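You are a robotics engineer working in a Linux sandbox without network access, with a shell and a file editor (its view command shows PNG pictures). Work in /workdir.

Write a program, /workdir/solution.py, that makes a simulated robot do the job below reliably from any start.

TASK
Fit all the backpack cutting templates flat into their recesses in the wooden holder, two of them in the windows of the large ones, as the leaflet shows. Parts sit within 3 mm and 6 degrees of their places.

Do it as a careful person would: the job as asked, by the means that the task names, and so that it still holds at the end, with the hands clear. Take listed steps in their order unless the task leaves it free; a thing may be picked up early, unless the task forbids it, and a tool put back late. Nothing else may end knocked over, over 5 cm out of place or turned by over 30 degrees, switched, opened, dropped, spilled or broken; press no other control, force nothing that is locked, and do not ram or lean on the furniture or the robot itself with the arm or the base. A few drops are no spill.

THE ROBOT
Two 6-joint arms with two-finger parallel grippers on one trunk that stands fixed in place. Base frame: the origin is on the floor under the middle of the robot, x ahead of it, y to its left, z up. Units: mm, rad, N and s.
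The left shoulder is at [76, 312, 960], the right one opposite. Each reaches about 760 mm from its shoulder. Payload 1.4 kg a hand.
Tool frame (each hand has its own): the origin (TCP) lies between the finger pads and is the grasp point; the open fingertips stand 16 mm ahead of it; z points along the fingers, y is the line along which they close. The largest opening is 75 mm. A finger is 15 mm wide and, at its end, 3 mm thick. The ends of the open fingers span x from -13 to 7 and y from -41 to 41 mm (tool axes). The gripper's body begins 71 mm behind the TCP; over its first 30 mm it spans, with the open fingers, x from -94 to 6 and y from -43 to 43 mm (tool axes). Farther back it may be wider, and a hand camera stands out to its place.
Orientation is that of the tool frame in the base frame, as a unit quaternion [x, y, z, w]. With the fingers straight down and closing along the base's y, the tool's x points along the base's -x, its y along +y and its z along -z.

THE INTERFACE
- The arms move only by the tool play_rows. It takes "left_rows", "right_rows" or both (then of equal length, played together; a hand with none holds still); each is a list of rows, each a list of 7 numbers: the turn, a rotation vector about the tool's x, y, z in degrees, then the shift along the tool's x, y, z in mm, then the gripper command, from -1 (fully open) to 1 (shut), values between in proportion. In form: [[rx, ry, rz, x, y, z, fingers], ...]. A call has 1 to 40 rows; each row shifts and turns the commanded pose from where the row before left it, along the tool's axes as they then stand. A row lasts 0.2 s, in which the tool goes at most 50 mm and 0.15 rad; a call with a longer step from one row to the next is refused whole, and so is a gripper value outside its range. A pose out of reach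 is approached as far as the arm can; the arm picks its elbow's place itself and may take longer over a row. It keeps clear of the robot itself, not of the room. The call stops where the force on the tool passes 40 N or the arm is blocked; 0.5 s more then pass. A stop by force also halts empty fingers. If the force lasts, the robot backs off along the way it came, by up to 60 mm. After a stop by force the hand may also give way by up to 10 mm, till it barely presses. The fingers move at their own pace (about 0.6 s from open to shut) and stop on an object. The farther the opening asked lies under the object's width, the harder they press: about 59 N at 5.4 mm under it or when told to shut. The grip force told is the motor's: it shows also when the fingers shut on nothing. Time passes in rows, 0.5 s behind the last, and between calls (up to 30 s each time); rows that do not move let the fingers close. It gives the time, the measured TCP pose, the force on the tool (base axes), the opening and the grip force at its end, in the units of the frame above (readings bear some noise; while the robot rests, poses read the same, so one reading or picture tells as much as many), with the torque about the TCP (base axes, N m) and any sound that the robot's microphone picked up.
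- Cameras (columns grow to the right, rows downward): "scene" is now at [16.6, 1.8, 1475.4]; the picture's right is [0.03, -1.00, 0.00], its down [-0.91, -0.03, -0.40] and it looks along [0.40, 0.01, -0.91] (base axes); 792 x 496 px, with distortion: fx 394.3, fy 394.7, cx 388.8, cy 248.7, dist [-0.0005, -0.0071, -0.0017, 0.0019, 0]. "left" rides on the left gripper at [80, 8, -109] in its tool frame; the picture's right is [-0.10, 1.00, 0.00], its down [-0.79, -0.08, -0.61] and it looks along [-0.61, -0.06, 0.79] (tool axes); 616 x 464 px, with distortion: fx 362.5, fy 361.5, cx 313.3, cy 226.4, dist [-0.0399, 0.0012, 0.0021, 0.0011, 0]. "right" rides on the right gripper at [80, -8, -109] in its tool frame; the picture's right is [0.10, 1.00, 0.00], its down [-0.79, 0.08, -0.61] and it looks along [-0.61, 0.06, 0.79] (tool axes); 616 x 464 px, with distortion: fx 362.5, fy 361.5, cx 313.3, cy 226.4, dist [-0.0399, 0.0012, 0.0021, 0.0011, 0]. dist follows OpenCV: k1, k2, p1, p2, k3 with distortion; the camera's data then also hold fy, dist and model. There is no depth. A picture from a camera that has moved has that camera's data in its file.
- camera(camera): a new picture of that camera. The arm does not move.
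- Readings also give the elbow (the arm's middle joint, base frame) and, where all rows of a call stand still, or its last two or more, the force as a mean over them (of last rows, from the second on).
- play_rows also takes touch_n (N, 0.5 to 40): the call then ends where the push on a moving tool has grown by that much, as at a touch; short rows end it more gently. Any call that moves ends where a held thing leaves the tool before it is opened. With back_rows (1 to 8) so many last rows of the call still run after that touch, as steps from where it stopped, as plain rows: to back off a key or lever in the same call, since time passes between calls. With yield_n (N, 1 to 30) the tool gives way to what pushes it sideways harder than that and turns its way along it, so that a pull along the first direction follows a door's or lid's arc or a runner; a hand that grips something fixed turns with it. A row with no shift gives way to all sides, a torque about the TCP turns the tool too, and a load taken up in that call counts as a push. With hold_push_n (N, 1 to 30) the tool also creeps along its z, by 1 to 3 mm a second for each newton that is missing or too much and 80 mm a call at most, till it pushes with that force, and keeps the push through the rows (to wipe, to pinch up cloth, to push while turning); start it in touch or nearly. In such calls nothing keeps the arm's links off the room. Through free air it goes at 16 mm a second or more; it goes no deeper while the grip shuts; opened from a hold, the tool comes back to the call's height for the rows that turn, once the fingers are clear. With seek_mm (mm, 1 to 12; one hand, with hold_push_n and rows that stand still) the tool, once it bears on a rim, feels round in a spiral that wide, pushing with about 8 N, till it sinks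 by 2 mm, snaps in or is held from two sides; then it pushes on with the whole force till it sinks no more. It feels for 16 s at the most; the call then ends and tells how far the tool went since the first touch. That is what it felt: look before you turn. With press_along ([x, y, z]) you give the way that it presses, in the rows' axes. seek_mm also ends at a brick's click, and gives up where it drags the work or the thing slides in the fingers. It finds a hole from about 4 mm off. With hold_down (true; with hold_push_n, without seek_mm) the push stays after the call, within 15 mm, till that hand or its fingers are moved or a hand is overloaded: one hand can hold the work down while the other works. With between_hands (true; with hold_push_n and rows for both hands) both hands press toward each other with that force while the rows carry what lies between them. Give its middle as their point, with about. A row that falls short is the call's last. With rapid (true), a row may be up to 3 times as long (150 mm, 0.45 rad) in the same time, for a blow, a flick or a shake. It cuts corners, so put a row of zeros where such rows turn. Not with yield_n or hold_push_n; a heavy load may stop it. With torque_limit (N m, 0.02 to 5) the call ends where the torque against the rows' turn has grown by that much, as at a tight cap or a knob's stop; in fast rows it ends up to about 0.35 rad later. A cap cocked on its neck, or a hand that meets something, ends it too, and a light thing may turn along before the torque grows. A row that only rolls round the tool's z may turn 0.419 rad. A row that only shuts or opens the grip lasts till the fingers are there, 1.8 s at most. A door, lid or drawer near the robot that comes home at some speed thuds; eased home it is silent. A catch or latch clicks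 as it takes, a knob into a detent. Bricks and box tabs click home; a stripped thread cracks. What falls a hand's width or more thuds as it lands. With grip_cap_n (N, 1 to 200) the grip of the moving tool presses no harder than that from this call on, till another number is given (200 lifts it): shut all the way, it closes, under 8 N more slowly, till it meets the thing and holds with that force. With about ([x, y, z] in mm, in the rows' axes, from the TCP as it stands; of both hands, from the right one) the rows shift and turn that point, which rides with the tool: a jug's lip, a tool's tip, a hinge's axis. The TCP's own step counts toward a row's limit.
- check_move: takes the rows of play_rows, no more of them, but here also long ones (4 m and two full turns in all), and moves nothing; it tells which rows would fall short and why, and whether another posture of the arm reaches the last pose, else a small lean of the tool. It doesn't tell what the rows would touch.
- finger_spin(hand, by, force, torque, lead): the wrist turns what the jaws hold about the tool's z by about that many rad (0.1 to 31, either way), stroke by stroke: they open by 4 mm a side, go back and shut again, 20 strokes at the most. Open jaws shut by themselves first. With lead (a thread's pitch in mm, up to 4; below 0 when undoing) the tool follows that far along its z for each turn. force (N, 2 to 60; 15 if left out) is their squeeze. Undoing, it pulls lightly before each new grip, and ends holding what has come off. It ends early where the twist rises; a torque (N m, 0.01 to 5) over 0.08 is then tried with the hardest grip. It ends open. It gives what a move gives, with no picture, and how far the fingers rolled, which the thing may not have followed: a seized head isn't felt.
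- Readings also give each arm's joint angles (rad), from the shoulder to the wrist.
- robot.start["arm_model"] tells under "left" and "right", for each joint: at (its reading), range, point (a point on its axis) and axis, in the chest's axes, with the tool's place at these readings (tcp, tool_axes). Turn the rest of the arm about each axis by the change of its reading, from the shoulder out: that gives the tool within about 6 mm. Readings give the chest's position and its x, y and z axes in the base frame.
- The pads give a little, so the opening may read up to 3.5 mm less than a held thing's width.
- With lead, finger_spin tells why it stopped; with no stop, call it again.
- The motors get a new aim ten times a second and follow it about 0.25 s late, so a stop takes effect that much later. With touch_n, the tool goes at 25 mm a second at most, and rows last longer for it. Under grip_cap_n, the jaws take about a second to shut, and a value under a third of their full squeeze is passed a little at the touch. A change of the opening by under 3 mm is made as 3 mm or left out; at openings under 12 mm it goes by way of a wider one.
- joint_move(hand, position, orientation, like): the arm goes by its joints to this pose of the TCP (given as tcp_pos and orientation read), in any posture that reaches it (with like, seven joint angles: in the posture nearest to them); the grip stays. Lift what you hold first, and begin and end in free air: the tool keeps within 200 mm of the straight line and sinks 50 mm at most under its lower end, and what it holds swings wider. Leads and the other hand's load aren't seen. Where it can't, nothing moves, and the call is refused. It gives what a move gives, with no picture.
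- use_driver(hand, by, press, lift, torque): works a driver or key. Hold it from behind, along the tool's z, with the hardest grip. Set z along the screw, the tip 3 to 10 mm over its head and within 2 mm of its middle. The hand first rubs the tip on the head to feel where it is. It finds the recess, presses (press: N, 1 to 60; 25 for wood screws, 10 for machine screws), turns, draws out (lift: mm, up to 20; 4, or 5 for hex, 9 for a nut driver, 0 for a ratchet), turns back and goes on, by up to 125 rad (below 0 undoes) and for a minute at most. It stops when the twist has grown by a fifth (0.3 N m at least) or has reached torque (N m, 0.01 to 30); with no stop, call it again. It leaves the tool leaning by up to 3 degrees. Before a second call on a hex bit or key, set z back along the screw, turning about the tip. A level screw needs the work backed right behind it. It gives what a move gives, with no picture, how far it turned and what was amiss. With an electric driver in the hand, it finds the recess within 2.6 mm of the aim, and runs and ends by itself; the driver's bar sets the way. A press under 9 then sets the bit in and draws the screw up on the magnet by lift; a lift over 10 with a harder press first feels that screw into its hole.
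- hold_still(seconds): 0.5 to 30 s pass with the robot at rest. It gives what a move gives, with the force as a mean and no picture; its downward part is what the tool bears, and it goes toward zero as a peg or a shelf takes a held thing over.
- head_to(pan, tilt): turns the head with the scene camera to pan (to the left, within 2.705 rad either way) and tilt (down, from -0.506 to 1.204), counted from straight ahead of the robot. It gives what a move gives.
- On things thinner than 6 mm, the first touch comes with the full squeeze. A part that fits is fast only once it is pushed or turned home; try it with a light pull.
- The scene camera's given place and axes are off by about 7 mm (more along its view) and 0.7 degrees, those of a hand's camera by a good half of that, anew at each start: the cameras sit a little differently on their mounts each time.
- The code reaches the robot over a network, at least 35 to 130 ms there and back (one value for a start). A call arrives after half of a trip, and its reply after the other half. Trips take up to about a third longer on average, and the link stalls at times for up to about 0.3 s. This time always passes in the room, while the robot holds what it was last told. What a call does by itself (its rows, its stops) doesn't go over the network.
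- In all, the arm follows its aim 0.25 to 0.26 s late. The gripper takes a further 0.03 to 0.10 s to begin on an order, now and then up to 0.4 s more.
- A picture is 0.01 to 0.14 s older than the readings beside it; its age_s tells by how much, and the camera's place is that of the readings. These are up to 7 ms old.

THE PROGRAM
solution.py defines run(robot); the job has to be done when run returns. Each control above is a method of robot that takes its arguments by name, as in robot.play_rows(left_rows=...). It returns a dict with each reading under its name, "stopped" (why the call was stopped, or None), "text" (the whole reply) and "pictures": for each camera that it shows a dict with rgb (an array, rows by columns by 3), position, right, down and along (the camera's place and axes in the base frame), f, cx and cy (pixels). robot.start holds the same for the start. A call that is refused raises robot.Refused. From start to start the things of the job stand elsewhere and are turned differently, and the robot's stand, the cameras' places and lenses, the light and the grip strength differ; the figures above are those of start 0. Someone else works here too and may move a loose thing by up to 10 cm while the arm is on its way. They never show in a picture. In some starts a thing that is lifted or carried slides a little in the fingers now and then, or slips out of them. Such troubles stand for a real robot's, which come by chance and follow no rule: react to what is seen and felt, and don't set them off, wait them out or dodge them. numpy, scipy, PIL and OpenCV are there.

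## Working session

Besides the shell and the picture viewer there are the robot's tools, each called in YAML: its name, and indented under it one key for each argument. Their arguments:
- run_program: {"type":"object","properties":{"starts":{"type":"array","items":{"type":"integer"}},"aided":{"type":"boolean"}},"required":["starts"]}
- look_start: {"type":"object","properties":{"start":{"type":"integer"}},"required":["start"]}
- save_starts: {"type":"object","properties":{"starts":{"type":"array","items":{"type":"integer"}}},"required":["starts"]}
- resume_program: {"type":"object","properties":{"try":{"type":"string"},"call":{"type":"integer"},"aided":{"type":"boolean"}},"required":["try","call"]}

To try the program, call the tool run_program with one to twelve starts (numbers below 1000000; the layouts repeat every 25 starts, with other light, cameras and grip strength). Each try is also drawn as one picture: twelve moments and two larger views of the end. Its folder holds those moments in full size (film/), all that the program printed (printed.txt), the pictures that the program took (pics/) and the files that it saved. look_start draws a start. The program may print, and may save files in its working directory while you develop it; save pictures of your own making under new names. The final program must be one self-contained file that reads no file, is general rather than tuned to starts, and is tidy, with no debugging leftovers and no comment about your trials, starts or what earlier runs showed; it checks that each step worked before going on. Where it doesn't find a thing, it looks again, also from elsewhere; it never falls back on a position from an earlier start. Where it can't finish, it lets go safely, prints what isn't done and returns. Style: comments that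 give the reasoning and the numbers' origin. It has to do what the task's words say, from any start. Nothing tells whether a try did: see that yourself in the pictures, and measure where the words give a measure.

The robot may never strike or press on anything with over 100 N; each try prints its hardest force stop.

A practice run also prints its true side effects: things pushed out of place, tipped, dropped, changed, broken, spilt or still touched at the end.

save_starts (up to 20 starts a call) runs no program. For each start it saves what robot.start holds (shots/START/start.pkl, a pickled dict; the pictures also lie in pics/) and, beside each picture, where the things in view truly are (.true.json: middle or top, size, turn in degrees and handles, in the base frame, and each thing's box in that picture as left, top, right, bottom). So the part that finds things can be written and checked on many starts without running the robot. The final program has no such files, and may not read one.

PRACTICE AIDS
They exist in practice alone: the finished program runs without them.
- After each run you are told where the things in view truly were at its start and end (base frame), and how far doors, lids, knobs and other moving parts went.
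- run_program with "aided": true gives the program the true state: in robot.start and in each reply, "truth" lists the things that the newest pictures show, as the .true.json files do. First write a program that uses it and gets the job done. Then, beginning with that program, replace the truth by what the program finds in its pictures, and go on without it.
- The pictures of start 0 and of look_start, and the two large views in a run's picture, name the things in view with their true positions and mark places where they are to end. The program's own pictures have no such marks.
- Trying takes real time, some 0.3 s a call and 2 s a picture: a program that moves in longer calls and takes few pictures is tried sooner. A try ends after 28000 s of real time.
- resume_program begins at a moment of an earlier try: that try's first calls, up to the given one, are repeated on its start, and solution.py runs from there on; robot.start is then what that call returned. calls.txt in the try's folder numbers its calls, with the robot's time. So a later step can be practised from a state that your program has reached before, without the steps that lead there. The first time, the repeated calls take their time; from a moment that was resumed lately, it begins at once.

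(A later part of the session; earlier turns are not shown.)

```bash
cd /workdir; cat src/p2_shapes.py src/p3_vision.py
```

```text
# --------------------------------------------------------------------------------------- shapes
# All sizes were measured in close pictures of the set. An outline is a list of corners
# (x, y, radius), counter-clockwise. The holder's frame has its origin in the middle of its top
# face, x along its length and y toward the row of tall recesses.

PLATE, KNOB_TOP, KNOB_RADIUS = 6.0, 24.0, 6.0   # the recesses are as deep as a plate is thick
GAP = 0.72                                      # between a template and the wall of its recess
STITCH_INSET = 3.0
HOLDER_SIZE, HOLDER_HEIGHT = np.array([352.0, 176.0]), 18.0
BOARD_SIZE, BOARD_HEIGHT = np.array([800.0, 220.0]), 18.0        # the cutting board under the holder
LEAFLET_SIZE, LEAFLET_LEAN = np.array([420.0, 297.0]), 27 * DEG  # it stands behind the board, leaning back

# What a point of a model looks like across its edge.
FALLING, ANY_STEP, LIGHT_LINE, DARK_LINE = range(4)
WHITE, BLACK = "white", "black"


class Outline:
    """A convex polygon with rounded corners."""

    def __init__(self, corners, grow=0.0):
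        corners = np.array(corners, float)
        self.along = unit(np.roll(corners[:, :2], -1, 0) - corners[:, :2])
        self.out = np.c_[self.along[:, 1], -self.along[:, 0]]
        before = np.roll(self.out, 1, 0)
        mitre = (before + self.out) / (1 + (before * self.out).sum(1))[:, None]
        self.radius = np.maximum(corners[:, 2] + grow, 0.01)
        self.centre = corners[:, :2] + (grow - self.radius)[:, None] * mitre
        fine, normal = self.sample(1.5)
        self.normals, first = np.unique(normal.round(3), axis=0, return_index=True)
        self.limits = (fine[first] * self.normals).sum(1)

    def sample(self, step):
        """Evenly spaced points on the outline and their outward normals."""
        angle = np.unwrap(np.arctan2(*np.r_[self.out[-1:], self.out].T[::-1]))
        ends = np.c_[angle[:-1], angle[1:]]
        sides = ((np.roll(self.centre, -1, 0) - self.centre) * self.along).sum(1)
        run = np.r_[0, np.cumsum(np.c_[self.radius * np.diff(angle), np.maximum(sides, 1e-6)].ravel())]
        count = max(8, round(run[-1] / step))
        s = (np.arange(count) + 0.5) * run[-1] / count
        piece = np.searchsorted(run, s) - 1
        i, straight = piece // 2, piece % 2
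        a = np.interp(s, run, np.r_[ends.ravel(), angle[-1]])
        normal = np.c_[np.cos(a), np.sin(a)]
        slide = straight * (s - run[piece])
        return self.centre[i] + self.radius[i, None] * normal + slide[:, None] * self.along[i], normal

    def outside(self, xy):
        """Distance from the outline, below zero inside it."""
        return (xy @ self.normals.T - self.limits).max(-1)


def rectangle(size, radius):
    return Outline([(x * size[0] / 2, y * size[1] / 2, radius) for x, y in ((-1, -1), (1, -1), (1, 1), (-1, 1))])


def moved(corners, dx, dy):
    return [(x + dx, y + dy, r) for x, y, r in corners]


def mirrored(corners):
    return [(-x, y, r) for x, y, r in corners[::-1]]


def tangents(normal):
    return at_height(np.stack([-normal[..., 1], normal[..., 0]], -1), 0)


def joined(count, pieces):
    """Stack pieces (points, directions, kind, weights) of an edge model for `count` poses."""
    sizes = [p[0].shape[-2] for p in pieces]
    points, directions = (np.concatenate([np.broadcast_to(p[k], (count, n, 3)) for p, n in zip(pieces, sizes)], 1)
                          for k in (0, 1))
    weights = np.concatenate([np.broadcast_to(p[3], (count, n)) for p, n in zip(pieces, sizes)], 1)
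    return points, directions, np.repeat([p[2] for p in pieces], sizes), weights.astype(float)


class Template:
    """One template. Its frame lies on its underside, with z along the knob."""

    def __init__(self, name, colour, corners, knob, slot, window=None, turns=1, stitch=LIGHT_LINE, host=None):
        self.name, self.colour, self.turns, self.stitch_kind, self.host = name, colour, turns, stitch, host
        self.corners = moved(corners, -knob[0], -knob[1])
        self.outline = Outline(self.corners)
        self.stitch = Outline(self.corners, -STITCH_INSET)
        self.window = window and Outline(moved(window, -knob[0], -knob[1]), GAP)
        self.seat = shift(slot[0] + knob[0], slot[1] + knob[1], -PLATE)
        self.recess = Outline(moved(corners, *slot), GAP)
        xy = grid(*[np.arange(-80, 80, 3.0) + 1.5] * 2)
        self.face = xy[self.covers(xy)]
        self.middle = np.r_[self.face.mean(0), PLATE / 2]
        xy = grid(*[np.arange(-80, 80, np.sqrt(len(self.face) / 10))] * 2)
        xy = xy[self.covers(xy, -0.3)]
        self.inner = at_height(xy, 1 + (PLATE - 2) * (np.arange(len(xy)) % 2)[:, None])
        self.rim = self.outline.sample(3)[0]
        self.size = norm(self.rim - self.middle[:2]).max()
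        ring = KNOB_RADIUS * rot(2, np.arange(12) * np.pi / 6)[:, :2, 0]
        self.plate_points = np.r_[at_height(self.rim, 0), at_height(self.rim, PLATE)]
        self.knob_points = np.concatenate([at_height(ring, z) for z in (PLATE, 12, 18, KNOB_TOP)])
        self.points = np.r_[self.plate_points, self.knob_points]
        self.hull = ConvexHull(self.points)
        self.samples, self.grasps = {}, None
        self.pose = None      # where it was last seen or put, in the world; None while it is lost
        self.hints = []       # places to look first
        self.failures = []    # tool poses with which it could not be taken or seated
        self.seated = False

    def covers(self, xy, margin=0.0):
        inside = self.outline.outside(xy) < margin
        return inside & (self.window.outside(xy) > -margin) if self.window else inside

    def attitudes(self, count):
        """Random ways to lie other than flat: leaning on an edge, or toppled onto a face of the hull."""
        a, b, c = np.moveaxis(self.points[self.hull.simplices], 1, 0)
        normals = self.hull.equations[:, :3]
        area = norm(np.cross(b - a, c - a)) * (normals[:, 2] > -0.9)
        toppled = normals[RNG.choice(len(area), count // 2, p=area / area.sum())]
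        tilt = np.r_[np.arccos(-toppled[:, 2]), RNG.uniform(8, 65, count // 2) * DEG]
        toward = np.r_[np.arctan2(toppled[:, 1], toppled[:, 0]), RNG.uniform(0, 2 * np.pi, count // 2)]
        return RNG.permutation(rot(2, RNG.uniform(0, 2 * np.pi, len(tilt))) @ rot(1, tilt) @ rot(2, -toward))

    def edges(self, eye, step, upper=1.0, lower=1.0):
        """The edges that show from each of the points `eye`, given in the template's frame.

        `upper` and `lower` weigh the plate's two rims against the stitching and the knob.
        """
        if step not in self.samples:
            spacing = step * np.sqrt(self.size / 30)
            rims = [self.outline.sample(spacing)]
            if self.window:
                xy, normal = self.window.sample(spacing)
                rims.append((xy, -normal))
            ring = rot(2, np.linspace(0, 2 * np.pi, max(8, round(38 / step)), endpoint=False))[:, :2, 0]
            self.samples[step] = [np.concatenate(a) for a in zip(*rims)], self.stitch.sample(spacing), ring
        (rim, out), (seam, seam_out), ring = self.samples[step]
        height = eye[:, 2:]
        facing = ((eye[:, None, :2] - rim) * out).sum(-1) > 0
        above, below = height > PLATE, height < 0
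        across = tangents(unit(eye[:, None, :2]))[..., :2] * KNOB_RADIUS
        levels = np.arange(PLATE + 4, KNOB_TOP - 1, step)[:, None]
        flanks = np.concatenate([at_height(s * across + 0 * levels, levels) for s in (1, -1)], 1)
        # An edge against the background always shows; one between two faces only in some light.
        points, directions, kinds, weights = joined(len(eye), [
            (at_height(rim, PLATE), tangents(out), ANY_STEP, upper * np.where(above & facing, 0.3, above | facing)),
            (at_height(rim, 0), tangents(out), ANY_STEP, lower * np.where(below & facing, 0.3, below | facing)),
            (at_height(seam, PLATE), tangents(seam_out), self.stitch_kind, unit(eye)[:, 2:] > 0.25),
            (at_height(ring * KNOB_RADIUS, KNOB_TOP - 0.2), tangents(ring), ANY_STEP,
             0.6 * ((height > KNOB_TOP) | (eye[:, :2] @ ring.T > 0))),
            (flanks, np.array([0, 0, 1.0]), ANY_STEP, 0.6 * (np.abs(unit(eye)[:, 2:]) < 0.9))])
        sight = unit(eye[:, None] - points)
        on_knob = points[..., 2] > PLATE + 1
        nearest = -(points[..., :2] * sight[..., :2]).sum(-1) / (norm(sight[..., :2]) ** 2 + 1e-6)
        nearest = np.clip(nearest, 0, (KNOB_TOP + 1 - points[..., 2]) / np.maximum(sight[..., 2], 1e-3))
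        passing = points + nearest[..., None] * sight
        behind_knob = ~on_knob & (norm(passing[..., :2]) < KNOB_RADIUS + 1) & (passing[..., 2] > PLATE - 1)
        weights[behind_knob] = 0
        if (height < PLATE).any():
            down = (PLATE / 2 - points[..., 2]) / np.minimum(sight[..., 2], -1e-3)
            crossing = (points + down[..., None] * sight)[on_knob][:, :2]
            weights[on_knob] *= ~self.covers(crossing, 1.5)
        return points, directions, kinds, weights

    def top_edges(self, eye, step):
        """What shows of a template that is sunk in its recess."""
        return self.edges(eye, step, lower=0)

    def marks(self, eye, step):
        """Stitching and knob, which tell a template from an empty recess of its shape."""
        return self.edges(eye, step, upper=0, lower=0)


def make_templates():
    """The set, in the order of the leaflet. A colour is a hue in degrees and a strength, see CHROMA."""
    gusset = [(-18, -45, 3), (18, -45, 3), (18, 45, 3), (-18, 24.5, 8)]
    strap = [(-11, -50, 3), (2, -50, 3), (11, 34, 3), (-11, 50, 3)]
    patch = [(0, -19, 3.5), (19, 0, 3.5), (0, 19, 3.5), (-19, 0, 3.5)]
    pocket = [(-25, -20, 3), (25, -20, 3), (25, 20, 15), (-25, 20, 15)]
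    front = Template("front panel", (173, 0.3), [(-39, -52, 10), (39, -52, 10), (31, 52, 20), (-31, 52, 20)],
                     (0, 26), (48, 26), window=moved(pocket, 0, -19))
    back = Template("back panel", (-114, 0.27), [(-39, -52, 3), (39, -52, 3), (39, 52, 26), (-39, 52, 26)],
                    (0, -20), (-48, 26), window=moved(patch, 0, 22))
    return [
        front, back,
        Template("lash patch", WHITE, patch, (0, 0), (-48, 48), turns=4, stitch=DARK_LINE, host=back),
        Template("front pocket", (83, 0.65), pocket, (0, 0), (48, 7), stitch=DARK_LINE, host=front),
        Template("left gusset", (65, 0.7), gusset, (0, -6), (-115, 26)),
        Template("right gusset", (-38, 0.22), mirrored(gusset), (0, -6), (115, 26)),
        Template("left strap", (36, 0.62), strap, (-1, 10), (-154, 26)),
        Template("right strap", (-153, 0.5), mirrored(strap), (1, 10), (154, 26)),
        Template("handle", BLACK, [(-26, -11, 2), (26, -11, 2), (36, 0, 2), (26, 11, 2), (-26, 11, 2),
                                          (-36, 0, 2)], (0, 0), (110, -58), turns=2),
        Template("side pocket", (3, 0.22), [(-17, -17, 8), (17, -17, 8), (22, 17, 2), (-22, 17, 2)],
                 (0, 0), (-105, -58), stitch=DARK_LINE),
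        Template("bag floor", (54, 0.3), [(-39, -19, 14), (39, -19, 14), (39, 19, 3), (-39, 19, 3)],
                 (0, 0), (0, -58))]


class Holder:
    """The holder's edges, and points on its light top and in its dark recesses."""

    def __init__(self, templates):
        self.outline, self.templates = rectangle(HOLDER_SIZE, 6), templates
        self.cut = [t for t in templates if not t.host]
        xy = grid(np.arange(-173, 174, 7.2), np.arange(-84, 85, 7.0))
        distance = np.min([t.recess.outside(xy) for t in self.cut], 0)
        clear = np.abs(distance) > 1.5
        self.face, self.shade = at_height(xy[clear], 0), np.sign(distance[clear])
        self.pose = None

    def edges(self, eye, step):
        xy, out = self.outline.sample(step)
        facing = ((eye[:, None, :2] - xy) * out).sum(-1) > 0
        pieces = [(at_height(xy, 0), tangents(out), ANY_STEP, np.where(facing, 0.3, 0.7))]
        for t in self.cut:
            xy, out = t.recess.sample(step)
            wall_hidden = ((eye[:, None, :2] - xy) * out).sum(-1) > 0
            pieces.append((at_height(xy, 0), tangents(out), FALLING, np.where(wall_hidden, 1.0, 0.5)))
        return joined(len(eye), pieces)


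def sheet_edges(size):
    """The outline of a light rectangle on a darker ground."""
    xy, out = rectangle(size, 1).sample(8)
    return lambda eye, step: joined(len(eye), [(at_height(xy, 0), tangents(-out), FALLING, 1)])


# One finger in the tool frame, with y counted from its pad. The first list follows its outline
# as the hand camera sees it; the others are hulls of its lower and upper half.
FINGER_OUTLINE = np.array([(7.2, 22.15, -46.3), (7.0, 7.45, -10.5), (7.1, 2.53, 16.8), (6.4, 0.07, 16.2),
                           (-3.8, 0.1, 16.3), (-16.4, 0, 1.5), (-41.5, 1.6, -26.5)])
FINGER_WAIST = [(x, y, -10.5) for x in (7, -28) for y in (0, 7.5)]
FINGER_HULLS = [np.array(FINGER_WAIST + [(x, y, 16.5) for x in (7, -4.2) for y in (0, 2.6)]),
                np.array(FINGER_WAIST + [(7, 22.5, -46), (7, 25.5, -56), (7, 25, -66), (7, 0, -66), (-56, 0, -36),
                                         (-94, 0, -53), (-94, 25, -60)])]


def both_fingers(points, opening):
    return [(points + [0, opening / 2, 0]) * [1, side, 1] for side in (1, -1)]


def finger_edges(opening):
    pieces = []
    for line in both_fingers(FINGER_OUTLINE, opening):
        for a, b, count in zip(line, line[1:], (24, 14, 2, 5, 10, 14)):
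            pieces.append((np.linspace(a, b, count + 2)[1:-1], unit(b - a), ANY_STEP, 1))
    return lambda eye, step: joined(len(eye), pieces)


# --------------------------------------------------------------------------------------- vision

def sample(image, uv):
    """Interpolated values of an image at any array of pixel positions, zero outside it."""
    flat = uv.reshape(-1, 2).astype("f4")
    rows = np.r_[flat, np.zeros((-len(flat) % 2048, 2), "f4")].reshape(-1, 2048, 2)
    values = cv2.remap(image, rows, None, cv2.INTER_LINEAR)
    return values.reshape((-1,) + image.shape[2:])[:len(flat)].reshape(uv.shape[:-1] + image.shape[2:])


def blur(image, sigma):
    return cv2.GaussianBlur(image.astype("f4"), (0, 0), sigma)


def disc(diameter):
    return cv2.getStructuringElement(cv2.MORPH_ELLIPSE, (int(diameter) | 1,) * 2)


class View:
    """A picture, with a mask of the pixels that nothing known hides."""

    def __init__(self, picture, thinnest=5):
        self.picture, self.rgb = picture, picture["rgb"]
        # On a log scale an edge is as strong in shadow as in light; the 30 keeps grain out of black.
        self.log = np.log(blur(self.rgb, 0.6) + 30)
        # The board's grid and the stitching are thin light lines; steps are sought with them wiped out.
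        self.solid = cv2.morphologyEx(self.log, cv2.MORPH_OPEN, disc(thinnest))
        dx, dy = (cv2.Sobel(self.solid, -1, *order) for order in ((1, 0), (0, 1)))
        xx, xy, yy = (blur(m.sum(2), 1.0) for m in (dx * dx, dx * dy, dy * dy))
        self.grain = np.stack([xx - yy, 2 * xy], -1) / (xx + yy + 1e-6)[..., None]
        self.contrast = np.sqrt((xx + yy) / 3) / 4
        self.free = np.ones(self.rgb.shape[:2], "f4")
        self.pose = shift(picture["position"])
        axes = np.stack([picture["right"], picture["down"], picture["along"]], 1)
        self.pose[:3, :3] = Rotation.from_matrix(axes).as_matrix()

    def project(self, points):
        """Pixels of points in the camera's frame. Points behind it land far outside the picture."""
        p = self.picture
        depth = np.maximum(points[..., 2], 1)
        x, y = np.clip(points[..., 0] / depth, -2, 2), np.clip(points[..., 1] / depth, -2, 2)
        x = np.where(depth > 1, x, 2)
        k1, k2, p1, p2, k3 = p.get("dist", (0,) * 5)
        r2 = np.minimum(x * x + y * y, 2.5)
        radial = 1 + r2 * (k1 + r2 * (k2 + r2 * k3))
        return np.stack([p["f"] * (x * radial + 2 * p1 * x * y + p2 * (r2 + 2 * x * x)) + p["cx"],
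                         p.get("fy", p["f"]) * (y * radial + p1 * (r2 + 2 * y * y) + 2 * p2 * x * y) + p["cy"]], -1)

    def pixels(self, world_points):
        return self.project(carry(inv(self.pose), world_points))

    def ray(self, uv):
        """The direction in the world that a pixel looks along."""
        p = self.picture
        ray = np.r_[(uv - [p["cx"], p["cy"]]) / p["f"], 1]
        ray[:2] += (uv - self.project(100 * ray)) / p["f"]
        return self.pose[:3, :3] @ ray

    def hide(self, points, margin=2):
        """Mask the hull of points given in the camera's frame."""
        points = points[points[:, 2] > 10]
        if len(points) > 2:
            hull = cv2.convexHull(self.project(points).round().astype("i4"))
            cv2.fillConvexPoly(self.free, hull, 0)
            cv2.polylines(self.free, [hull], True, 0, 2 * margin)

    def measure(self, T, edges, reach, step):
        """For poses T of a model in the camera's frame, seek each edge point within `reach` pixels.

        Gives the offsets found, how clear each edge is (0 to 1), the points' weights, and the
        derivative of the offsets by a small move of the model in its own frame.
        """
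        points, directions, kinds, weights = edges(inv(T)[:, :3, 3], step)
        seen = carry(T, points)
        uv = self.project(seen)
        directions = directions @ transposed(T[:, :3, :3])
        along = unit(self.project(seen + 0.1 * directions) - uv)
        weights = weights * np.sqrt(1.001 - (directions * unit(seen)).sum(-1) ** 2)   # foreshortening
        across = np.stack([-along[..., 1], along[..., 0]], -1)
        hidden = np.minimum(sample(self.free, uv + 2 * across), sample(self.free, uv - 2 * across)) < 0.99
        live = (weights > 0) & ~hidden
        offset, clear = np.zeros(live.shape), np.zeros(live.shape)
        if live.any():
            offset[live], clear[live] = self.seek_edges(uv[live], across[live], (kinds + 0 * live)[live], reach)
        depth = np.maximum(seen[..., 2:], 10)
        gradient = np.concatenate([across, -(across * seen[..., :2]).sum(-1, keepdims=True) / depth], -1)
        gradient = gradient * self.picture["f"] / depth @ T[:, :3, :3]
        slope = np.concatenate([gradient, np.cross(points, gradient)], -1)
        return offset, clear, weights * live, slope, weights.sum(1)

    def seek_edges(self, uv, across, kinds, reach):
        steps = np.arange(-reach - 3, reach + 4, dtype="f4")
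        line = uv.astype("f4")[:, None] + across.astype("f4")[:, None] * steps[:, None]
        solid = kinds <= ANY_STEP
        colour = np.empty(line.shape[:2] + (3,), "f4")
        for which, image in ((solid, self.solid), (~solid, self.log)):
            if which.any():
                colour[which] = sample(image, line[which])
        grey = (colour[..., 0] + colour[..., 1] + colour[..., 2]) / 3
        response = grey[:, 3:-1] - grey[:, 1:-3]
        pick = kinds == ANY_STEP
        change = colour[pick, 3:-1] - colour[pick, 1:-3]
        response[pick] = np.sqrt(np.einsum("ijk,ijk->ij", change, change) / 3)
        for kind, sign in ((LIGHT_LINE, 1), (DARK_LINE, -1)):
            g = sign * grey[kinds == kind]
            rise, fall = g[:, 2:-2] - g[:, :-4], g[:, 2:-2] - g[:, 4:]
            response[kinds == kind] = np.minimum((rise + fall) / 2, 3 * np.maximum(np.minimum(rise, fall), 0) + 0.03)
        steps, middle = steps[3:-3], response[:, 1:-1]
        peak = (middle >= response[:, :-2]) & (middle > response[:, 2:]) & (sample(self.free, line[:, 3:-3]) > 0.99)
        # Beyond about 6 % of contrast, nearness counts for more than strength.
        merit = np.maximum(middle, 0) * peak
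        merit = merit / (merit + 0.06) * np.exp(-0.5 * (steps / reach) ** 2)
        best, rows = merit.argmax(1), np.arange(len(uv))
        a, b, c = (response[rows, best + k] for k in range(3))
        offset = steps[best] + np.clip(0.5 * (a - c) / np.minimum(a - 2 * b + c, -1e-6), -0.5, 0.5)
        # A step counts only if it runs the model's way: `grain` holds its doubled angle.
        doubled = np.stack([across[:, 0] ** 2 - across[:, 1] ** 2, 2 * across[:, 0] * across[:, 1]], -1)
        parallel = (sample(self.grain, uv + offset[:, None] * across) * doubled).sum(1)
        parallel = np.where(solid, np.clip((parallel - 0.7 + 0.1 * reach) / 0.25, 0, 1), 1)
        return offset, np.clip((b - 0.015) / 0.05, 0, 1) * parallel * (merit.max(1) > 0)

    def score(self, T, edges, step, tolerance=0.7):
        """The share of a model's visible edges that lie where they belong, and the share that is visible."""
        offset, clear, weights, _, whole = self.measure(T, edges, 3, step)
        hits = weights * clear * np.exp(-0.5 * (offset / tolerance) ** 2)
        return hits.sum(1) / (0.9 * weights.sum(1) + 0.1 * whole + 1), weights.mean(1)

    def fit(self, T, edges, reaches, step, prior, anchor=None):
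        """Draw poses T onto the picture's edges; `prior` is the inverse covariance about `anchor`."""
        anchor = T if anchor is None else anchor
        for reach in reaches:
            offset, clear, weights, slope, _ = self.measure(T, edges, reach, step)
            pull = (to_six(inv(anchor) @ T) @ prior)[..., None]
            move, noise = np.zeros((len(T), 6, 1)), 0.25 * reach
            for _ in range(3):
                miss = (offset - (slope @ move)[..., 0]) / noise
                weighted = transposed(slope * (weights * clear / (1 + miss ** 2) ** 2 / noise ** 2 / 2)[..., None])
                move = np.linalg.solve(weighted @ slope + prior, weighted @ offset[..., None] - pull)
            T = T @ to_pose(move[..., 0])
        return T

    def sift(self, guesses, anchors, edges, prior, reaches, step, judge):
        """Fit many guesses coarsely: the poses, and what `judge` makes of their scores."""
        poses, merits = [], []
        for i in range(0, len(guesses), 200):
            poses.append(self.fit(guesses[i:i + 200], edges, reaches, step, prior, anchors[i:i + 200]))
            merits.append(judge(poses[-1], *self.score(poses[-1], edges, step, 1.2)))
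        return np.concatenate(poses), np.concatenate(merits)

    def best_fit(self, guesses, edges, prior, anchor=None, step=1.5, judge=lambda T, share, visible: share):
        """Fit many guesses coarsely and the best few finely: the best pose and its score."""
        anchors = guesses if anchor is None else np.broadcast_to(anchor, guesses.shape)
        for keep, reaches, spacing in ((40, (8, 8, 6, 4), 3 * step), (6, (5, 4, 3), 2 * step)):
            if len(guesses) > keep:
                guesses, merits = self.sift(guesses, anchors, edges, prior, reaches, spacing, judge)
                order = np.argsort(-merits)[:keep]
                guesses, anchors = guesses[order], anchors[order]
        T = self.fit(guesses, edges, (4, 3, 2, 2), step, prior, anchors)
        scores = judge(T, *self.score(T, edges, step))
        best = scores.argmax()
        return T[best], scores[best]

    def refit(self, edges, expected, possible, count, step=1.5):
        """Fit a model whose pose in the world is roughly known; `possible` are samples of what it may be."""
        camera = inv(self.pose)
        prior = np.linalg.inv(np.cov(to_six(inv(expected) @ possible).T))
        T, score = self.best_fit(camera @ np.r_[expected[None], possible[:count]], edges, prior, camera @ expected, step)
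        return self.pose @ T, score


def firm(deviations):
    return np.diag(np.asarray(deviations, float) ** -2)


def scatter(count, mm, degrees):
    """Random small moves."""
    return to_pose(RNG.normal(size=(count, 6)) * spread(np.array(mm), np.array(degrees)))


def find_mount(view, nominal, opening):
    """The camera's true place on the hand, from the outline of the open fingers."""
    # The mounts scatter by 2 mm sideways, 4 mm along the view and 0.2 degrees.
    steps = np.arange(-6, 7, 2.0)
    guesses = inv(nominal @ shift(grid(steps, steps, np.arange(-12, 13, 4.0))))
    T, score = view.best_fit(guesses, finger_edges(opening), firm(spread(4, 0.2)), inv(nominal))
    return inv(T), score


def holder_likeness(view, holder, T):
    """For poses T in the camera's frame, the correlation of the picture with the holder's pattern."""
    grey, out = blur(view.log.mean(2), 1.0), []
    for i in range(0, len(T), 1000):
        uv = view.project(carry(T[i:i + 1000], holder.face))
        weight = (sample(view.free, uv) > 0.99) + 1e-6
        share = weight.mean(1)
        weight /= weight.sum(1, keepdims=True)
        a, b = (v - (weight * v).sum(1, keepdims=True) for v in (sample(grey, uv), holder.shade))
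        out.append((weight * a * b).sum(1) * np.minimum(1, share / 0.3)
                   / np.sqrt(((weight * a * a).sum(1) + 0.01) * ((weight * b * b).sum(1) + 0.01)))
    return np.concatenate(out)


def search_holder(view, holder, guesses, jitter):
    """Breed the likeliest of many rough poses; `jitter` holds typical errors of theirs."""
    for scale in (0.5, 0.35, 0.25, 0.15, 0.1, 0):
        guesses = guesses[np.argsort(-holder_likeness(view, holder, guesses))[:50]]
        if scale:
            guesses = np.r_[guesses, np.repeat(guesses, 20, 0) @ to_pose(scale * RNG.permutation(jitter)[:1000])]
    return guesses[:24]
```

```bash
cd /workdir; cat src/p4_room.py src/p6_find.py src/p7_plan.py dev/debug.py dev/s.py dev/lib.py; ls runs runs/014 runs/014/*
```

```text
# ------------------------------------------------------------------------------------ the room

def hull_cloud(corners, spacing):
    """Points on the surface of a convex body, about `spacing` apart."""
    corners = np.array(corners, float)
    points = []
    for a, b, c in corners[ConvexHull(corners).simplices]:
        n = int(max(norm(b - a), norm(c - a), norm(c - b)) / spacing) + 1
        points += [a + (b - a) * i / n + (c - a) * j / n for i in range(n + 1) for j in range(n + 1 - i)]
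    points = np.r_[corners, points]
    first = np.unique((points / spacing).round(), axis=0, return_index=True)[1]
    return points[np.union1d(first, np.arange(len(corners)))]


TIP_CLOUD, ROOT_CLOUD = hull_cloud(FINGER_HULLS[0], 5), hull_cloud(FINGER_HULLS[1], 14)
# The gripper's body, the camera, and the wrist's motors.
BODY_CLOUD = np.concatenate([hull_cloud(grid(*box), 30) for box in (
    ((-94, 7), (-43, 43), (-101, -62)), ((72, 106), (-22, 22), (-136, -100)), ((-85, 0), (-42, 42), (-270, -101)))])


def hand_clouds(opening):
    """Points on the ends of the fingers, and on the rest of the hand."""
    roots = both_fingers(ROOT_CLOUD[ROOT_CLOUD[:, 2] < -12], opening)
    return np.concatenate(both_fingers(TIP_CLOUD, opening)), np.concatenate(roots + [BODY_CLOUD])


class Room:
    """Height maps of the work place.

    `ground` is table, board and holder, `footing` the part of it that surely bears a thing, and
    `near` and `far` are all that stands in the way, widened by 2 and by 10 mm.
    """

    CELL, ORIGIN, SHAPE = 2.0, np.array([0.0, -1000.0]), (600, 1000)

    def __init__(self, holder, board, leaflet, templates):
        self.cells = self.ORIGIN + self.CELL * grid(*map(np.arange, self.SHAPE)).reshape(self.SHAPE + (2,))
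        self.board, self.leaflet, self.table = board, leaflet, board[2, 3] - BOARD_HEIGHT
        self.levels = holder.pose[2, 3], board[2, 3], self.table
        self.ground = np.full(self.SHAPE, self.table, "f4")
        self.ground[(np.abs(self.local(board)) < BOARD_SIZE / 2).all(-1)] = board[2, 3]
        xy = self.local(holder.pose)
        on_holder = (np.abs(xy) < HOLDER_SIZE / 2).all(-1)
        self.ground[on_holder] = holder.pose[2, 3]
        footing, things = self.ground.copy(), self.ground.copy()
        for t in holder.templates:
            if not t.seated:
                footing[on_holder] -= PLATE * (t.recess.outside(xy[on_holder]) < 0)
        # The leaflet is known only from the scene camera, so it gets a margin of 15 to 20 mm.
        x, y = np.moveaxis(self.local(leaflet) + [0, 20], -1, 0)
        behind = (np.abs(x) < LEAFLET_SIZE[0] / 2 + 15) & (y > 0)
        things[behind] = np.maximum(things[behind], self.table + np.minimum(y[behind] / np.tan(LEAFLET_LEAN), 300))
        for t in templates:
            if t.pose is not None:
                body = carry(t.pose, np.r_[t.points, at_height(t.face, PLATE), [(0, 0, KNOB_TOP)]])
                np.maximum.at(things, self.index(body), body[:, 2])
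        self.footing = cv2.erode(footing, disc(3))
        self.near, self.far = cv2.dilate(things, disc(3)), cv2.dilate(things, disc(11))
        xy = grid(np.arange(-450, 451, 10.0), np.arange(-140, 141, 10.0))
        around = carry(board, at_height(xy, 0))
        self.plain = around[self.far[self.index(around)] < board[2, 3] + 1]

    def local(self, pose):
        return (self.cells - pose[:2, 3]) @ pose[:2, :2]

    def index(self, points):
        cell = np.clip(((points[..., :2] - self.ORIGIN) / self.CELL).round().astype(int), 0, np.array(self.SHAPE) - 1)
        return cell[..., 0], cell[..., 1]

    def height(self, points):
        return self.ground[self.index(points)]

    def may_lie(self, point):
        """Whether a point is on the table within a hand's length of the board, and not on the leaflet."""
        x, y, _ = carry(inv(self.board), point[None])[0]
        aside, behind, _ = carry(inv(self.leaflet), point[None])[0]
        return abs(x) < 620 and -200 < y < 260 and (behind < 0 or abs(aside) > LEAFLET_SIZE[0] / 2 + 10)

    def above(self, poses, cloud, heights):
        points = carry(poses, cloud)
        return (points[..., 2] - heights[self.index(points)]).min(-1)

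    def clearance(self, tools, opening):
        """Free height under the ends of the fingers, and under the rest of the hand."""
        tips, rest = hand_clouds(opening)
        return self.above(tools, tips, self.near), self.above(tools, rest, self.far)

    def resting_places(self, t, attitude):
        """Poses in this attitude that board or holder bear safely, with 10 mm free all round."""
        x, y, turn = grid(np.arange(-380, 381, 12.0), np.arange(-95, 96, 12.0), np.arange(0, 360, 15) * DEG).T
        body = np.r_[t.plate_points[::3], at_height(t.face[::3], 0), t.knob_points[::3]]
        body = carry(attitude, body)
        poses = self.board @ shift(x, y, 0) @ rot(2, turn)
        cells = self.index(carry(poses, body))
        level = self.far[cells].max(1)
        borne = self.footing[cells] > level[:, None] - 1
        good = borne.all(1)
        if lean(attitude) == 0:
            # A flat plate may bridge and overhang, if it is borne on every side of its middle.
            sides = (body - t.middle) @ rot(2, np.arange(8) * np.pi / 4)[:, :3, 0].T > 0.3 * t.size
            good |= (borne.astype("f4") @ sides > 1).all(1)
        good &= level > self.table + 1
        return shift(0, 0, level[good] - self.board[2, 3] - body[:, 2].min()) @ poses[good] @ attitude


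# ------------------------------------------------------------------------- finding the templates

# Two axes across the grey of log RGB. Shade moves a colour only a little in their plane.
CHROMA = np.array([[1, -1, 0] / np.sqrt(2), [1, 1, -2] / np.sqrt(6)], "f4")
LYING_FLAT = firm(spread([15, 15, 2.5], [0.5, 0.5, 20]))
LYING_ANYHOW = firm(spread(10, 15))
SURE, LIKELY, FAINT = 0.62, 0.3, 0.2   # merits: beyond doubt, enough if two pictures agree, worth a look
FLAT_BONUS = 0.08   # a free fit has three more ways to please the picture than a flat one


def soften(image, sigma):
    """A wide blur, at a quarter of the size."""
    return blur(cv2.resize(image.astype("f4"), None, fx=0.25, fy=0.25, interpolation=cv2.INTER_AREA), sigma / 4)


class Finder:
    """Looks for templates anywhere in a hand camera's picture: by colour first, then by their edges."""

    def __init__(self, view, room, aim):
        self.view, self.room, self.aim, self.eye = view, room, aim, view.pose[:3, 3]
        self.scale = view.picture["f"] / norm(self.eye - aim)   # pixels per mm
        smooth = blur(view.solid, 1.2)
        self.grey, chroma = smooth.mean(2), smooth @ CHROMA.T
        # Board and table are grey, so their tint is that of the light and the camera.
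        uv = view.pixels(room.plain)
        uv = uv[sample(view.free, uv) > 0.99]
        self.chroma = chroma - (np.median(sample(chroma, uv), 0) if len(uv) > 20 else 0)

    def tint(self, t):
        """For each pixel, how well it suits the template's plate (0 to 1)."""
        if t.colour in (WHITE, BLACK):
            shade = self.grey - np.log(110) if t.colour == WHITE else np.log(190) - self.grey
            return (np.clip(3 - norm(self.chroma) / 0.1, 0, 1) * np.clip(shade / 0.3, 0, 1)).astype("f4")
        hue, strength = t.colour
        along, across = np.moveaxis(self.chroma @ rot(2, hue * DEG)[:2, :2] / strength, -1, 0)
        return (np.clip(2 * (along - 2 * np.abs(across)), 0, 1) * np.clip(4.5 - 2 * along, 0, 1)).astype("f4")

    def on_ground(self, uv):
        ray = self.view.ray(uv)
        for level in self.room.levels:
            spot = self.eye + ray * (level + PLATE - self.eye[2]) / min(ray[2], -0.1)
            if self.room.height(spot) > level - 1:
                break
        return spot

    def spots(self, t, tint):
        """Places on the ground where the template may be, the likeliest first."""
        view, size = self.view, t.size * self.scale
        if t.colour in (WHITE, BLACK):
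            # Board and table are as white and as black, but only a thing has edges that run all ways.
            edge = np.clip(view.contrast / 0.05 - 0.4, 0, 1) * cv2.erode(view.free, disc(7))
            clue = soften(edge, 8 * self.scale) - norm(soften(view.grain * edge[..., None], 8 * self.scale))
            clue *= soften(tint * view.free, 8 * self.scale) * soften(norm(self.chroma) < 0.2, 8 * self.scale) ** 2
        else:
            clue = soften(tint * view.free, size / 2.5) - soften(tint * view.free, size)
        peaks = np.argwhere((clue == cv2.dilate(clue, disc(size / 4))) & (clue > max(0.03, 0.25 * clue.max())))
        return [self.on_ground(peak[::-1] * 4 + 1.5) for peak in peaks[np.argsort(-clue[tuple(peaks.T)])]]

    def laid(self, t, attitudes, spot):
        """Poses, in the camera's frame, that rest on the ground about in line with `spot`."""
        aside = at_height(RNG.normal(size=(len(attitudes), 2)), 0)
        rays = spot + aside * t.size / 4 - self.eye
        ground = self.room.height(spot + aside[::-1] * t.size / 2)
        offset = attitudes[:, :3, :3] @ t.middle
        height = ground + offset[:, 2] - carry(attitudes, t.points[t.hull.vertices])[..., 2].min(1)
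        where = self.eye + rays * ((height - self.eye[2]) / rays[:, 2])[:, None]
        return inv(self.view.pose) @ shift(where - offset) @ attitudes

    def coloured(self, t, T, tint):
        uv = self.view.project(carry(T, t.inner))
        seen = sample(self.view.free, uv)
        return (sample(tint, uv) * seen).sum(1) / (0.8 * seen.sum(1) + 0.2 * len(t.inner))

    def varied(self, t, poses, count, flat):
        """Offspring of good poses: slid, tilted or turned round, since a fit can catch on half the edges."""
        mm, degrees = ([t.size / 6] * 2 + [0], [0, 0, 6]) if flat else ([t.size / 6] * 2 + [3], [18, 18, 10])
        turns = [rot(2, np.pi), rot(2, np.pi / 2)] + ([] if flat else [rot(0, np.pi), rot(1, np.pi)])
        turns = np.array(turns + [np.eye(4)] * 5)
        moves = turns[RNG.integers(len(turns), size=count)] @ scatter(count, mm, degrees)
        return poses[np.arange(count) % len(poses)] @ shift(t.middle) @ moves @ shift(-t.middle)

    def judge(self, t, tint):
        def merit(T, share, visible):
            # A quarter of any edges are met by chance; the more are met beyond that, the surer the pose.
            poses = self.view.pose @ T
            gap = self.room.above(poses, t.points[t.hull.vertices], self.room.ground)
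            likely = np.where(lean(poses) > 155 * DEG, 0.5, 1) / (1 + (gap / 12) ** 4)
            on_holder = self.room.height(poses[:, :3, 3]) > self.room.levels[0] - 1
            if on_holder.any():
                likely[on_holder] *= np.clip(self.view.score(T[on_holder], t.marks, 3, 1.0)[0] / 0.2 - 0.75, 0, 1)
            return (share - 0.25) / 0.75 * visible / 0.55 * np.minimum(0.4 + self.coloured(t, T, tint), 1) * likely
        return merit

    def breed(self, t, guesses, flat, tint):
        view, prior, judge = self.view, LYING_FLAT if flat else LYING_ANYHOW, self.judge(t, tint)
        poses, merits = np.zeros((0, 4, 4)), np.zeros(0)
        for _ in range(3 if flat else 4):
            fitted, gained = view.sift(guesses, guesses, t.edges, prior, (8, 8, 5, 3), 4.0, judge)
            poses, merits = np.r_[poses, fitted], np.r_[merits, gained]
            order = np.argsort(-merits)[:60]
            marks = carry(poses[order], [(0, 0, 0), (0, 0, KNOB_TOP)])
            twin = np.tril(norm(marks[:, None] - marks).max(-1) < 3, -1).any(1)
            order = order[~twin][:12]
            poses, merits = poses[order], merits[order]
            guesses = self.varied(t, poses[:8], 64 if flat else 200, flat)
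        T, merit = view.best_fit(poses, t.edges, prior, judge=judge)
        return view.pose @ T, merit + FLAT_BONUS * flat

    def search(self, t, radius, lowest=0):
        """The best pose within `radius` of the aim, and its merit. `lowest` 1 leaves the holder out."""
        tint, neutral = self.tint(t), t.colour in (WHITE, BLACK)
        spots = [s for s in self.spots(t, tint) if self.room.may_lie(s) and norm(s - self.aim) < radius
                 and self.room.height(s) < self.room.levels[lowest] + 1]
        found = [(None, 0.0)]
        for flat in (True, False):
            for spot in spots[:4 if neutral else 3]:
                attitudes = rot(2, RNG.uniform(0, 2 * np.pi, 1500)) if flat else t.attitudes(3000)
                guesses = self.laid(t, attitudes, spot)
                if not neutral:
                    colour = self.coloured(t, guesses, tint)
                    if colour.max() < 0.4:
                        continue
                    guesses = guesses[np.argsort(-colour)]
                found.append(self.breed(t, guesses[:200 if flat else 600], flat, tint))
                if flat and found[-1][1] > SURE:
                    return found[-1]
        return max(found, key=lambda f: f[1])

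    def check(self, t, pose):
        """Fit a pose known from another picture, to within the error of the arms: pose and merit."""
        flat = lean(pose) < 3 * DEG
        deviations = spread([4, 4, 2.5], [0.5, 0.5, 3]) if flat else spread(3.5, 4)
        T = inv(self.view.pose) @ pose
        guesses = T @ to_pose(RNG.normal(size=(120, 6)) * deviations)
        T, merit = self.view.best_fit(guesses, t.edges, firm(deviations), T, judge=self.judge(t, self.tint(t)))
        return self.view.pose @ T, merit + FLAT_BONUS * flat


# -------------------------------------------------------------------------------------- planning
# Costs share one scale: 1 is a joint 0.1 rad from its limit, or a hand that leans by 25 degrees.

APPROACH, LIFT = 40.0, 32.0   # straight runs to a grasp and up from it; the lift clears other knobs
SPARE = 16.0                  # how much wider than their load the fingers open
REGRASP_COST = 2.5
TOPPLED = 70 * DEG            # a plate that leans more than this rests on its knob


def hand_clears(t, grasps, width):
    """Whether the hand, opened a little, stays 2 mm off the template's plate and knob."""
    points = carry(grasps, np.concatenate(hand_clouds(width + 5)))
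    hit = np.abs(points[..., 2] - PLATE / 2) < PLATE / 2 + 2.2
    hit[hit] = t.covers(points[hit][:, :2], 2)
    hit |= (norm(points[..., :2]) < KNOB_RADIUS + 2) & (np.abs(points[..., 2] - KNOB_TOP / 2) < KNOB_TOP / 2 + 2)
    return ~hit.any(1)


def grasps_of(t):
    """Ways to hold a template: tool poses in its frame, the widths between the pads, and costs."""
    # The pads meet a thing 7 mm from their ends, or 4 mm where it lies too low for that.
    turn, pitch, shallow = grid(np.arange(0, 360, 7.5) * DEG, np.arange(-120, 121, 7.5) * DEG, (0, 1)).T
    hands = rot(1, -pitch) @ DOWN @ shift(-1, 0, -9 - 3.5 * shallow)
    found, left = [], np.ones(len(turn), bool)
    for height in (15.8, 17.0, 18.2, 19.4, 20.6):   # on the knob, as low as the plate lets the fingers go
        poses = shift(0, 0, height) @ rot(2, turn) @ hands
        good = left.copy()
        good[left] = hand_clears(t, poses[left], 2 * KNOB_RADIUS)
        found.append((poses[good], 2 * KNOB_RADIUS, 0.25 * (height - 15.8) + 1.5 * shallow[good]))
        left &= ~good
    # A toppled template may also be taken by two parallel edges of its plate.
    for out in t.outline.out:
        ends = (t.rim @ out).min(), (t.rim @ out).max()
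        if (t.outline.out @ out).min() < -0.999 and np.ptp(ends) < WIDE_OPEN - 2 * SPARE:
            for aside in (-4, 0, 4):
                pads = rot(2, np.arctan2(*out[::-1]) - np.pi / 2) @ shift(aside, np.mean(ends), PLATE / 2)
                poses = pads @ hands[turn == 0]
                good = hand_clears(t, poses, np.ptp(ends))
                found.append((poses[good], np.ptp(ends), 0.5 + abs(aside) / 8 + shallow[turn == 0][good]))
    return (np.concatenate([f[0] for f in found]), np.concatenate([np.full(len(f[0]), f[1]) for f in found]),
            np.concatenate([f[2] for f in found]))


def strain(arm, tools):
    """The cost of working at tool poses. Near its limits an arm is coarse and has no room to correct."""
    margin = arm.joints_for(tools)[1]
    near = margin > 0.06
    for way in (shift(0, 0, LIFT) @ tools[near], tools[near] @ shift(0, 0, -APPROACH)):
        margin[near] = np.minimum(margin[near], arm.joints_for(way)[1] + 0.02)
    return np.where(margin > 0.06, 0.1 / np.maximum(margin, 0.06), np.inf)


def low_view(arm, tools, least):
    """The cost of a camera that looks at the fingertips from less than `least` above the level."""
    sight = unit(tools[:, :3, :3] @ (arm.mount[:3, 3] - [0, 0, 9]))
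    return (np.maximum(least - np.arcsin(sight[:, 2]), 0) / (10 * DEG)) ** 2


class Planner:
    """Chooses for one template the arm, the grasp, and whether to set it down on the way."""

    def __init__(self, arms, room, t, seat):
        self.arms, self.room, self.t = arms, room, t
        self.seats = seat @ rot(2, 2 * np.pi * np.arange(t.turns) / t.turns)
        t.grasps = t.grasps or grasps_of(t)
        self.grasps, self.widths, self.costs = t.grasps
        self.to_seat = {arm: self.seating(arm, self.grasps, self.widths).min(0) for arm in arms}
        self.flat_places = self.toppled_places = None

    def work(self, arm, tools, widths):
        """Strain, and a cost for little room. The fingertips may just touch, the rest keeps 5 mm off."""
        cost = strain(arm, tools)
        for width in np.unique(widths):
            these = np.isfinite(cost) & (widths == width)
            tips, rest = np.minimum(*(self.room.clearance(tools[these] @ shift(0, 0, -back), width + SPARE)
                                      for back in (0, APPROACH / 2)))
            cost[these] += np.where((tips > -1) & (rest > 5), np.exp(-tips / 2) + 3 * np.exp(-rest / 6), np.inf)
        return cost

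    def taking(self, arm, tools, widths):
        return self.work(arm, tools, widths) + low_view(arm, tools, 22 * DEG)

    def seating(self, arm, grasps, widths):
        """Costs by seat and grasp. Aiming at a recess needs a steeper view than taking a knob."""
        costs = np.array([self.work(arm, seat @ grasps, widths) for seat in self.seats])
        return costs + ((np.pi - lean(grasps)) / (27 * DEG)) ** 2 + low_view(arm, grasps, 33 * DEG)

    def rated(self, poses, finishing, count):
        """Resting places with the cost of going on from each, given each arm's costs after a grasp."""
        poses = RNG.permutation(poses)[:count]
        onward = np.full(len(poses), np.inf)
        for arm in self.arms:
            costs = finishing[arm] + self.costs
            for i in np.argsort(costs)[:60]:
                if np.isfinite(costs[i]):
                    tools = poses @ self.grasps[i]
                    onward = np.minimum(onward, costs[i] + strain(arm, tools) + low_view(arm, tools, 22 * DEG))
        # The plain board is a better ground than the holder with its recesses.
        onward += self.room.height(poses[:, :3, 3]) > self.room.board[2, 3] + 1
        best = np.argsort(onward)[:count // 2]
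        return poses[best], onward[best]

    def releases(self, arm, grasps, widths, before, places, may_tilt):
        """For each grasp the best way found to set the template down: cost, pose let go in, pose at rest.

        If the hand can't lean far enough, it lets go with the plate tilted on an edge, by up to 40
        degrees. That is short of the template's balance, so it settles flat.
        """
        places, onward = places
        result = np.full(len(grasps), np.inf), np.zeros((len(grasps), 4, 4)), np.zeros((len(grasps), 4, 4))
        usable = np.flatnonzero(np.isfinite(before))
        if len(usable) and len(places):
            i, j = RNG.choice(usable, 60000), RNG.integers(len(places), size=60000)
            away = unit(grasps[:, :2, 2])
            edge = rot(2, np.arctan2(*away.T[::-1])) @ shift((away @ self.t.rim.T).max(1), 0, 0)
            tilt = np.clip(np.pi - lean(grasps)[i] - RNG.uniform(20, 60, len(i)) * DEG, 0, 40 * DEG) * may_tilt
            poses = places[j] @ edge[i] @ rot(1, tilt) @ inv(edge)[i]
            costs = REGRASP_COST + before[i] + onward[j] + (tilt / (25 * DEG)) ** 2
            order = np.argsort(costs + strain(arm, poses @ grasps[i]))[:5000]
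            costs[order] += self.work(arm, poses[order] @ grasps[i[order]], widths[i[order]])
            order = order[np.argsort(-costs[order])]
            for out, values in zip(result, (costs[order], poses[order], places[j[order]])):
                out[i[order]] = values
        return result

    def laying_flat(self, arm, grasps, widths, before):
        if self.flat_places is None:
            self.flat_places = self.rated(self.room.resting_places(self.t, np.eye(4)), self.to_seat, 4000)
        return self.releases(arm, grasps, widths, before, self.flat_places, True)

    def moving_toppled(self, arm, grasps, widths, before):
        """Like laying_flat, but the template stays toppled, where a better grasp can reach it."""
        if self.toppled_places is None:
            attitude = shift(-self.t.pose[:3, 3]) @ self.t.pose
            lying = shift(0, 0, -carry(attitude, self.t.points)[:, 2].min()) @ attitude @ self.grasps
            tips, rest = (carry(lying, cloud)[..., 2].min(1) for cloud in hand_clouds(2 * KNOB_RADIUS + SPARE))
            clear = np.where((tips > 0) & (rest > 8), np.exp(-tips / 2), np.inf)
            finishing = {a: self.laying_flat(a, self.grasps, self.widths, clear)[0] for a in self.arms}
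            self.toppled_places = self.rated(self.room.resting_places(self.t, attitude), finishing, 4000)
        return self.releases(arm, grasps, widths, before, self.toppled_places, False)

    def detours(self):
        """The ways to set the template down, each with the least that it can cost."""
        ways = [(self.laying_flat, REGRASP_COST + 1), (self.moving_toppled, 2 * REGRASP_COST + 3)]
        return ways if lean(self.t.pose) > TOPPLED else ways[:1]

    def pick(self):
        """Arm, grasp and width for the template as it lies. Tool poses that have failed count against."""
        tools = self.t.pose @ self.grasps
        again = sum(3 * (norm(tools[:, :3, :3] - T[:3, :3]).max(1) < 0.3) for T in self.t.failures)
        taking = {arm: self.taking(arm, tools, self.widths) + self.costs + again for arm in self.arms}
        costs = np.array([taking[arm] + self.to_seat[arm] for arm in self.arms])
        for way, least in self.detours():
            if costs.min() > least:
                costs = np.minimum(costs, [way(arm, self.grasps, self.widths, taking[arm])[0] for arm in self.arms])
        if not np.isfinite(costs.min()):
            raise Trouble("no grasp reaches it")
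        which, i = np.unravel_index(costs.argmin(), costs.shape)
        self.debug = costs.min()
        return self.arms[which], self.grasps[i], self.widths[i]

    def put(self, arm, may_seat):
        """For the grasp in hand: the turn in which to seat it, or else the poses of its setting down."""
        held = arm, inv(arm.in_hand)[None], np.array([arm.width])
        costs = self.seating(*held)[:, 0] + (0 if may_seat else np.inf)
        best = costs.min(), rot(2, 2 * np.pi * costs.argmin() / self.t.turns), None
        for way, least in self.detours():
            if best[0] > least:
                cost, release, rest = (a[0] for a in way(*held, np.zeros(1)))
                if cost < best[0]:
                    best = cost, None, (release, rest)
        if not np.isfinite(best[0]):
            raise Trouble("there is no place to put it")
        return best[1:]


# ---- development only
import builtins as _b, pickle, time, traceback
np.set_printoptions(precision=2, suppress=True, linewidth=200, legacy="1.25")
K6 = np.array([1, 1, 1, DEG, DEG, DEG])
def sixd(T): return to_six(T) / K6
_out = open('out.txt', 'w'); _t0 = time.time(); _state = dict(t=0, pics=0, calls=0); _LOG = []
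def log(*a): _b.print(f"[{_state['calls']} {_state['t']:.0f}s p{_state['pics']}]", *a, file=_out, flush=True)
def print(*a): log('PRINT', *a); _b.print(*a)
class Spy:
    def __init__(s, r): s.r = r; s.start = r.start; s.Refused = r.Refused
    def __getattr__(s, n):
        def f(**k):
            r = getattr(s.r, n)(**k); _state['calls'] += 1; _state['t'] = r.get('time_s', _state['t']); _state['pics'] += n == 'camera'
            if n == 'camera': _state['truth'] = r.get('truth')
            extra = r['text'].split('head pan')[-1].split('\n', 1)[1:]
            if r.get('stopped') or (n != 'camera' and 'sound' in r['text']): log('  STOP/SOUND', n, r.get('stopped'), r['text'][:200].split('time_s')[0], extra)
            return r
        return f
_look = Arm.look
def _spy_look(a):
    v = _look(a); j = _state['job']
    _LOG.append(dict(n=_state['pics'], h=a.name, pic=v.picture, pose=v.pose, mount=a.mount, opening=a.opening, joints=a.joints, errors=a.errors, doubt=a.doubt, finer=a.finer, held=a.held and a.held.name, in_hand=a.in_hand, width=a.width,
                     holder=j.holder.pose, board=j.board, leaflet=j.leaflet, parts=[(t.pose, t.seated) for t in j.templates], truth=_state.get('truth')))
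    return v
Arm.look = _spy_look
_init = Job.__init__
def _spy_init(j, r): _state['job'] = j; _init(j, r)
Job.__init__ = _spy_init
_run = run
def run(robot):
    try: _run(Spy(robot))
    except Exception: print(traceback.format_exc()[-1500:])
    finally:
        for e in _LOG: e['pic'] = dict(e['pic'], rgb=cv2.imencode('.png', e['pic']['rgb'])[1])
        pickle.dump(_LOG, open('log.pkl', 'wb')); log('real', time.time() - _t0, 'cpu', time.process_time())
import sys,re,glob
for d in sys.argv[1:]:
  for f in sorted(glob.glob(f'/workdir/runs/{d}*/out.txt')):
    o=f.split('/')[-2]+':'
    for l in open(f):
        m=re.match(r'\[(\d+) (\d+)s p(\d+)\]\s+(\w+)(.*)',l)
        if not m: continue
        c,t,p,k,r=m.groups();w=r.split()
        if k=='pick': n=re.match(r' (.*) (left|right) ([\d.]+) pitch (-?\d+) ([\d.]+) (\d+)',r).groups();o+=f'\n p{p} {t}s {n[0]} {n[1][0].upper()}{n[3]}'+(f' lean{n[5]}' if int(n[5])>4 else '')+(' edge' if n[4]!='12.0' else '')+':'
        elif k=='ready': o+=f' r{w[-1]}'
        elif k=='down': o+=f' D{float(w[-1]):.1f}'
        elif k=='seek': o+=' SEEK'
        elif k=='set': o+=f' set{w[-1]}'
        elif k=='inspect': o+=f' I{float(w[-1]):.1f}'
        elif k=='study': o+=' st'
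        elif k=='find': o+=' f'
        elif k=='PRINT': o+=f' <{r.strip()[:50]}>' if r.strip()[:50] not in o[-60:] else ''
        elif k=='STOP': o+=f' STOP@{c}'
        elif k=='real': o+=f' END {t}s p{p} real {float(w[0]):.0f} cpu {float(w[2]):.0f}'
    print(o)
import sys,glob,pickle,time
for f in sorted(glob.glob('/workdir/src/p[0-9]*.py')): exec(compile(open(f).read(),f,'exec'))
np.set_printoptions(precision=2,suppress=True,linewidth=170)
K6=np.array([1,1,1,DEG,DEG,DEG])
def sixd(T): return to_six(T)/K6
def draw(v,T,edges,step=1.5,sc=2,im=None,flip=True):
    if im is None: im=cv2.resize(v.rgb,None,fx=sc,fy=sc,interpolation=cv2.INTER_CUBIC)
    P=edges(inv(T[None])[:,:3,3],step)[0][0];uv=v.project(carry(T,P));d,st,w,_,_=v.measure(T[None],edges,2,step)
    for a,w_,s_,d_ in zip(uv,w[0],st[0],d[0]):
        if w_>0: cv2.circle(im,tuple(((a+.5)*sc*16-8).astype(int)),12+2*sc,(0,255,0) if s_>.5 and abs(d_)<1 else (255,0,0),-1,cv2.LINE_AA,4)
    return im
def mont(ims,cols,f,flip=False):
    H=max(i.shape[0] for i in ims);W=max(i.shape[1] for i in ims)
    ims=[np.pad(i[::-1,::-1] if flip else i,((0,H-i.shape[0]),(0,W-i.shape[1]),(0,0))) for i in ims]
    while len(ims)%cols: ims.append(ims[0]*0)
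    cv2.imwrite(f,np.vstack([np.hstack(ims[i:i+cols]) for i in range(0,len(ims),cols)])[:,:,::-1])
def read_pose(r,h):
    T=shift(r[h+'_tcp_pos']);T[:3,:3]=Rotation.from_quat(r[h+'_orientation']).as_matrix();return T
import json
def truth_list(s):
    return json.load(open(glob.glob(f'/workdir/shots/{s}/pics/*scene*.true.json')[0]))['things']
def holder_true(s):
    t=[t for t in truth_list(s) if t['name'].startswith('back panel')][0]['centre'];return shift(t[0]-32,t[1]-232,786)@rot(2,-np.pi/2)
def flat_true(t,tr_):
    c=np.r_[(t.rim.max(0)+t.rim.min(0))/2,12];return shift(tr_['centre'])@rot(2,np.radians(tr_['yaw']+90)-np.pi/2)@shift(-c)
def log(*a): pass
runs:
002_start1
004_start0
005_start10
006_start10
007_start10
008_start10
009_start0
009_start10
009_start3
009_start4
010_start15
011_start15
012_start0
012_start1
012_start10
012_start11
012_start2
012_start3
012_start4
012_start5
012_start6
012_start7
012_start8
012_start9
013_start12
013_start13
013_start14
013_start16
013_start17
013_start18
013_start19
013_start20
013_start21
013_start22
013_start23
013_start24
014_start15
014_start19
014_start4
014_start9ls: cannot access 'runs/014': No such file or directory
ls: cannot access 'runs/014/*': No such file or directory
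```

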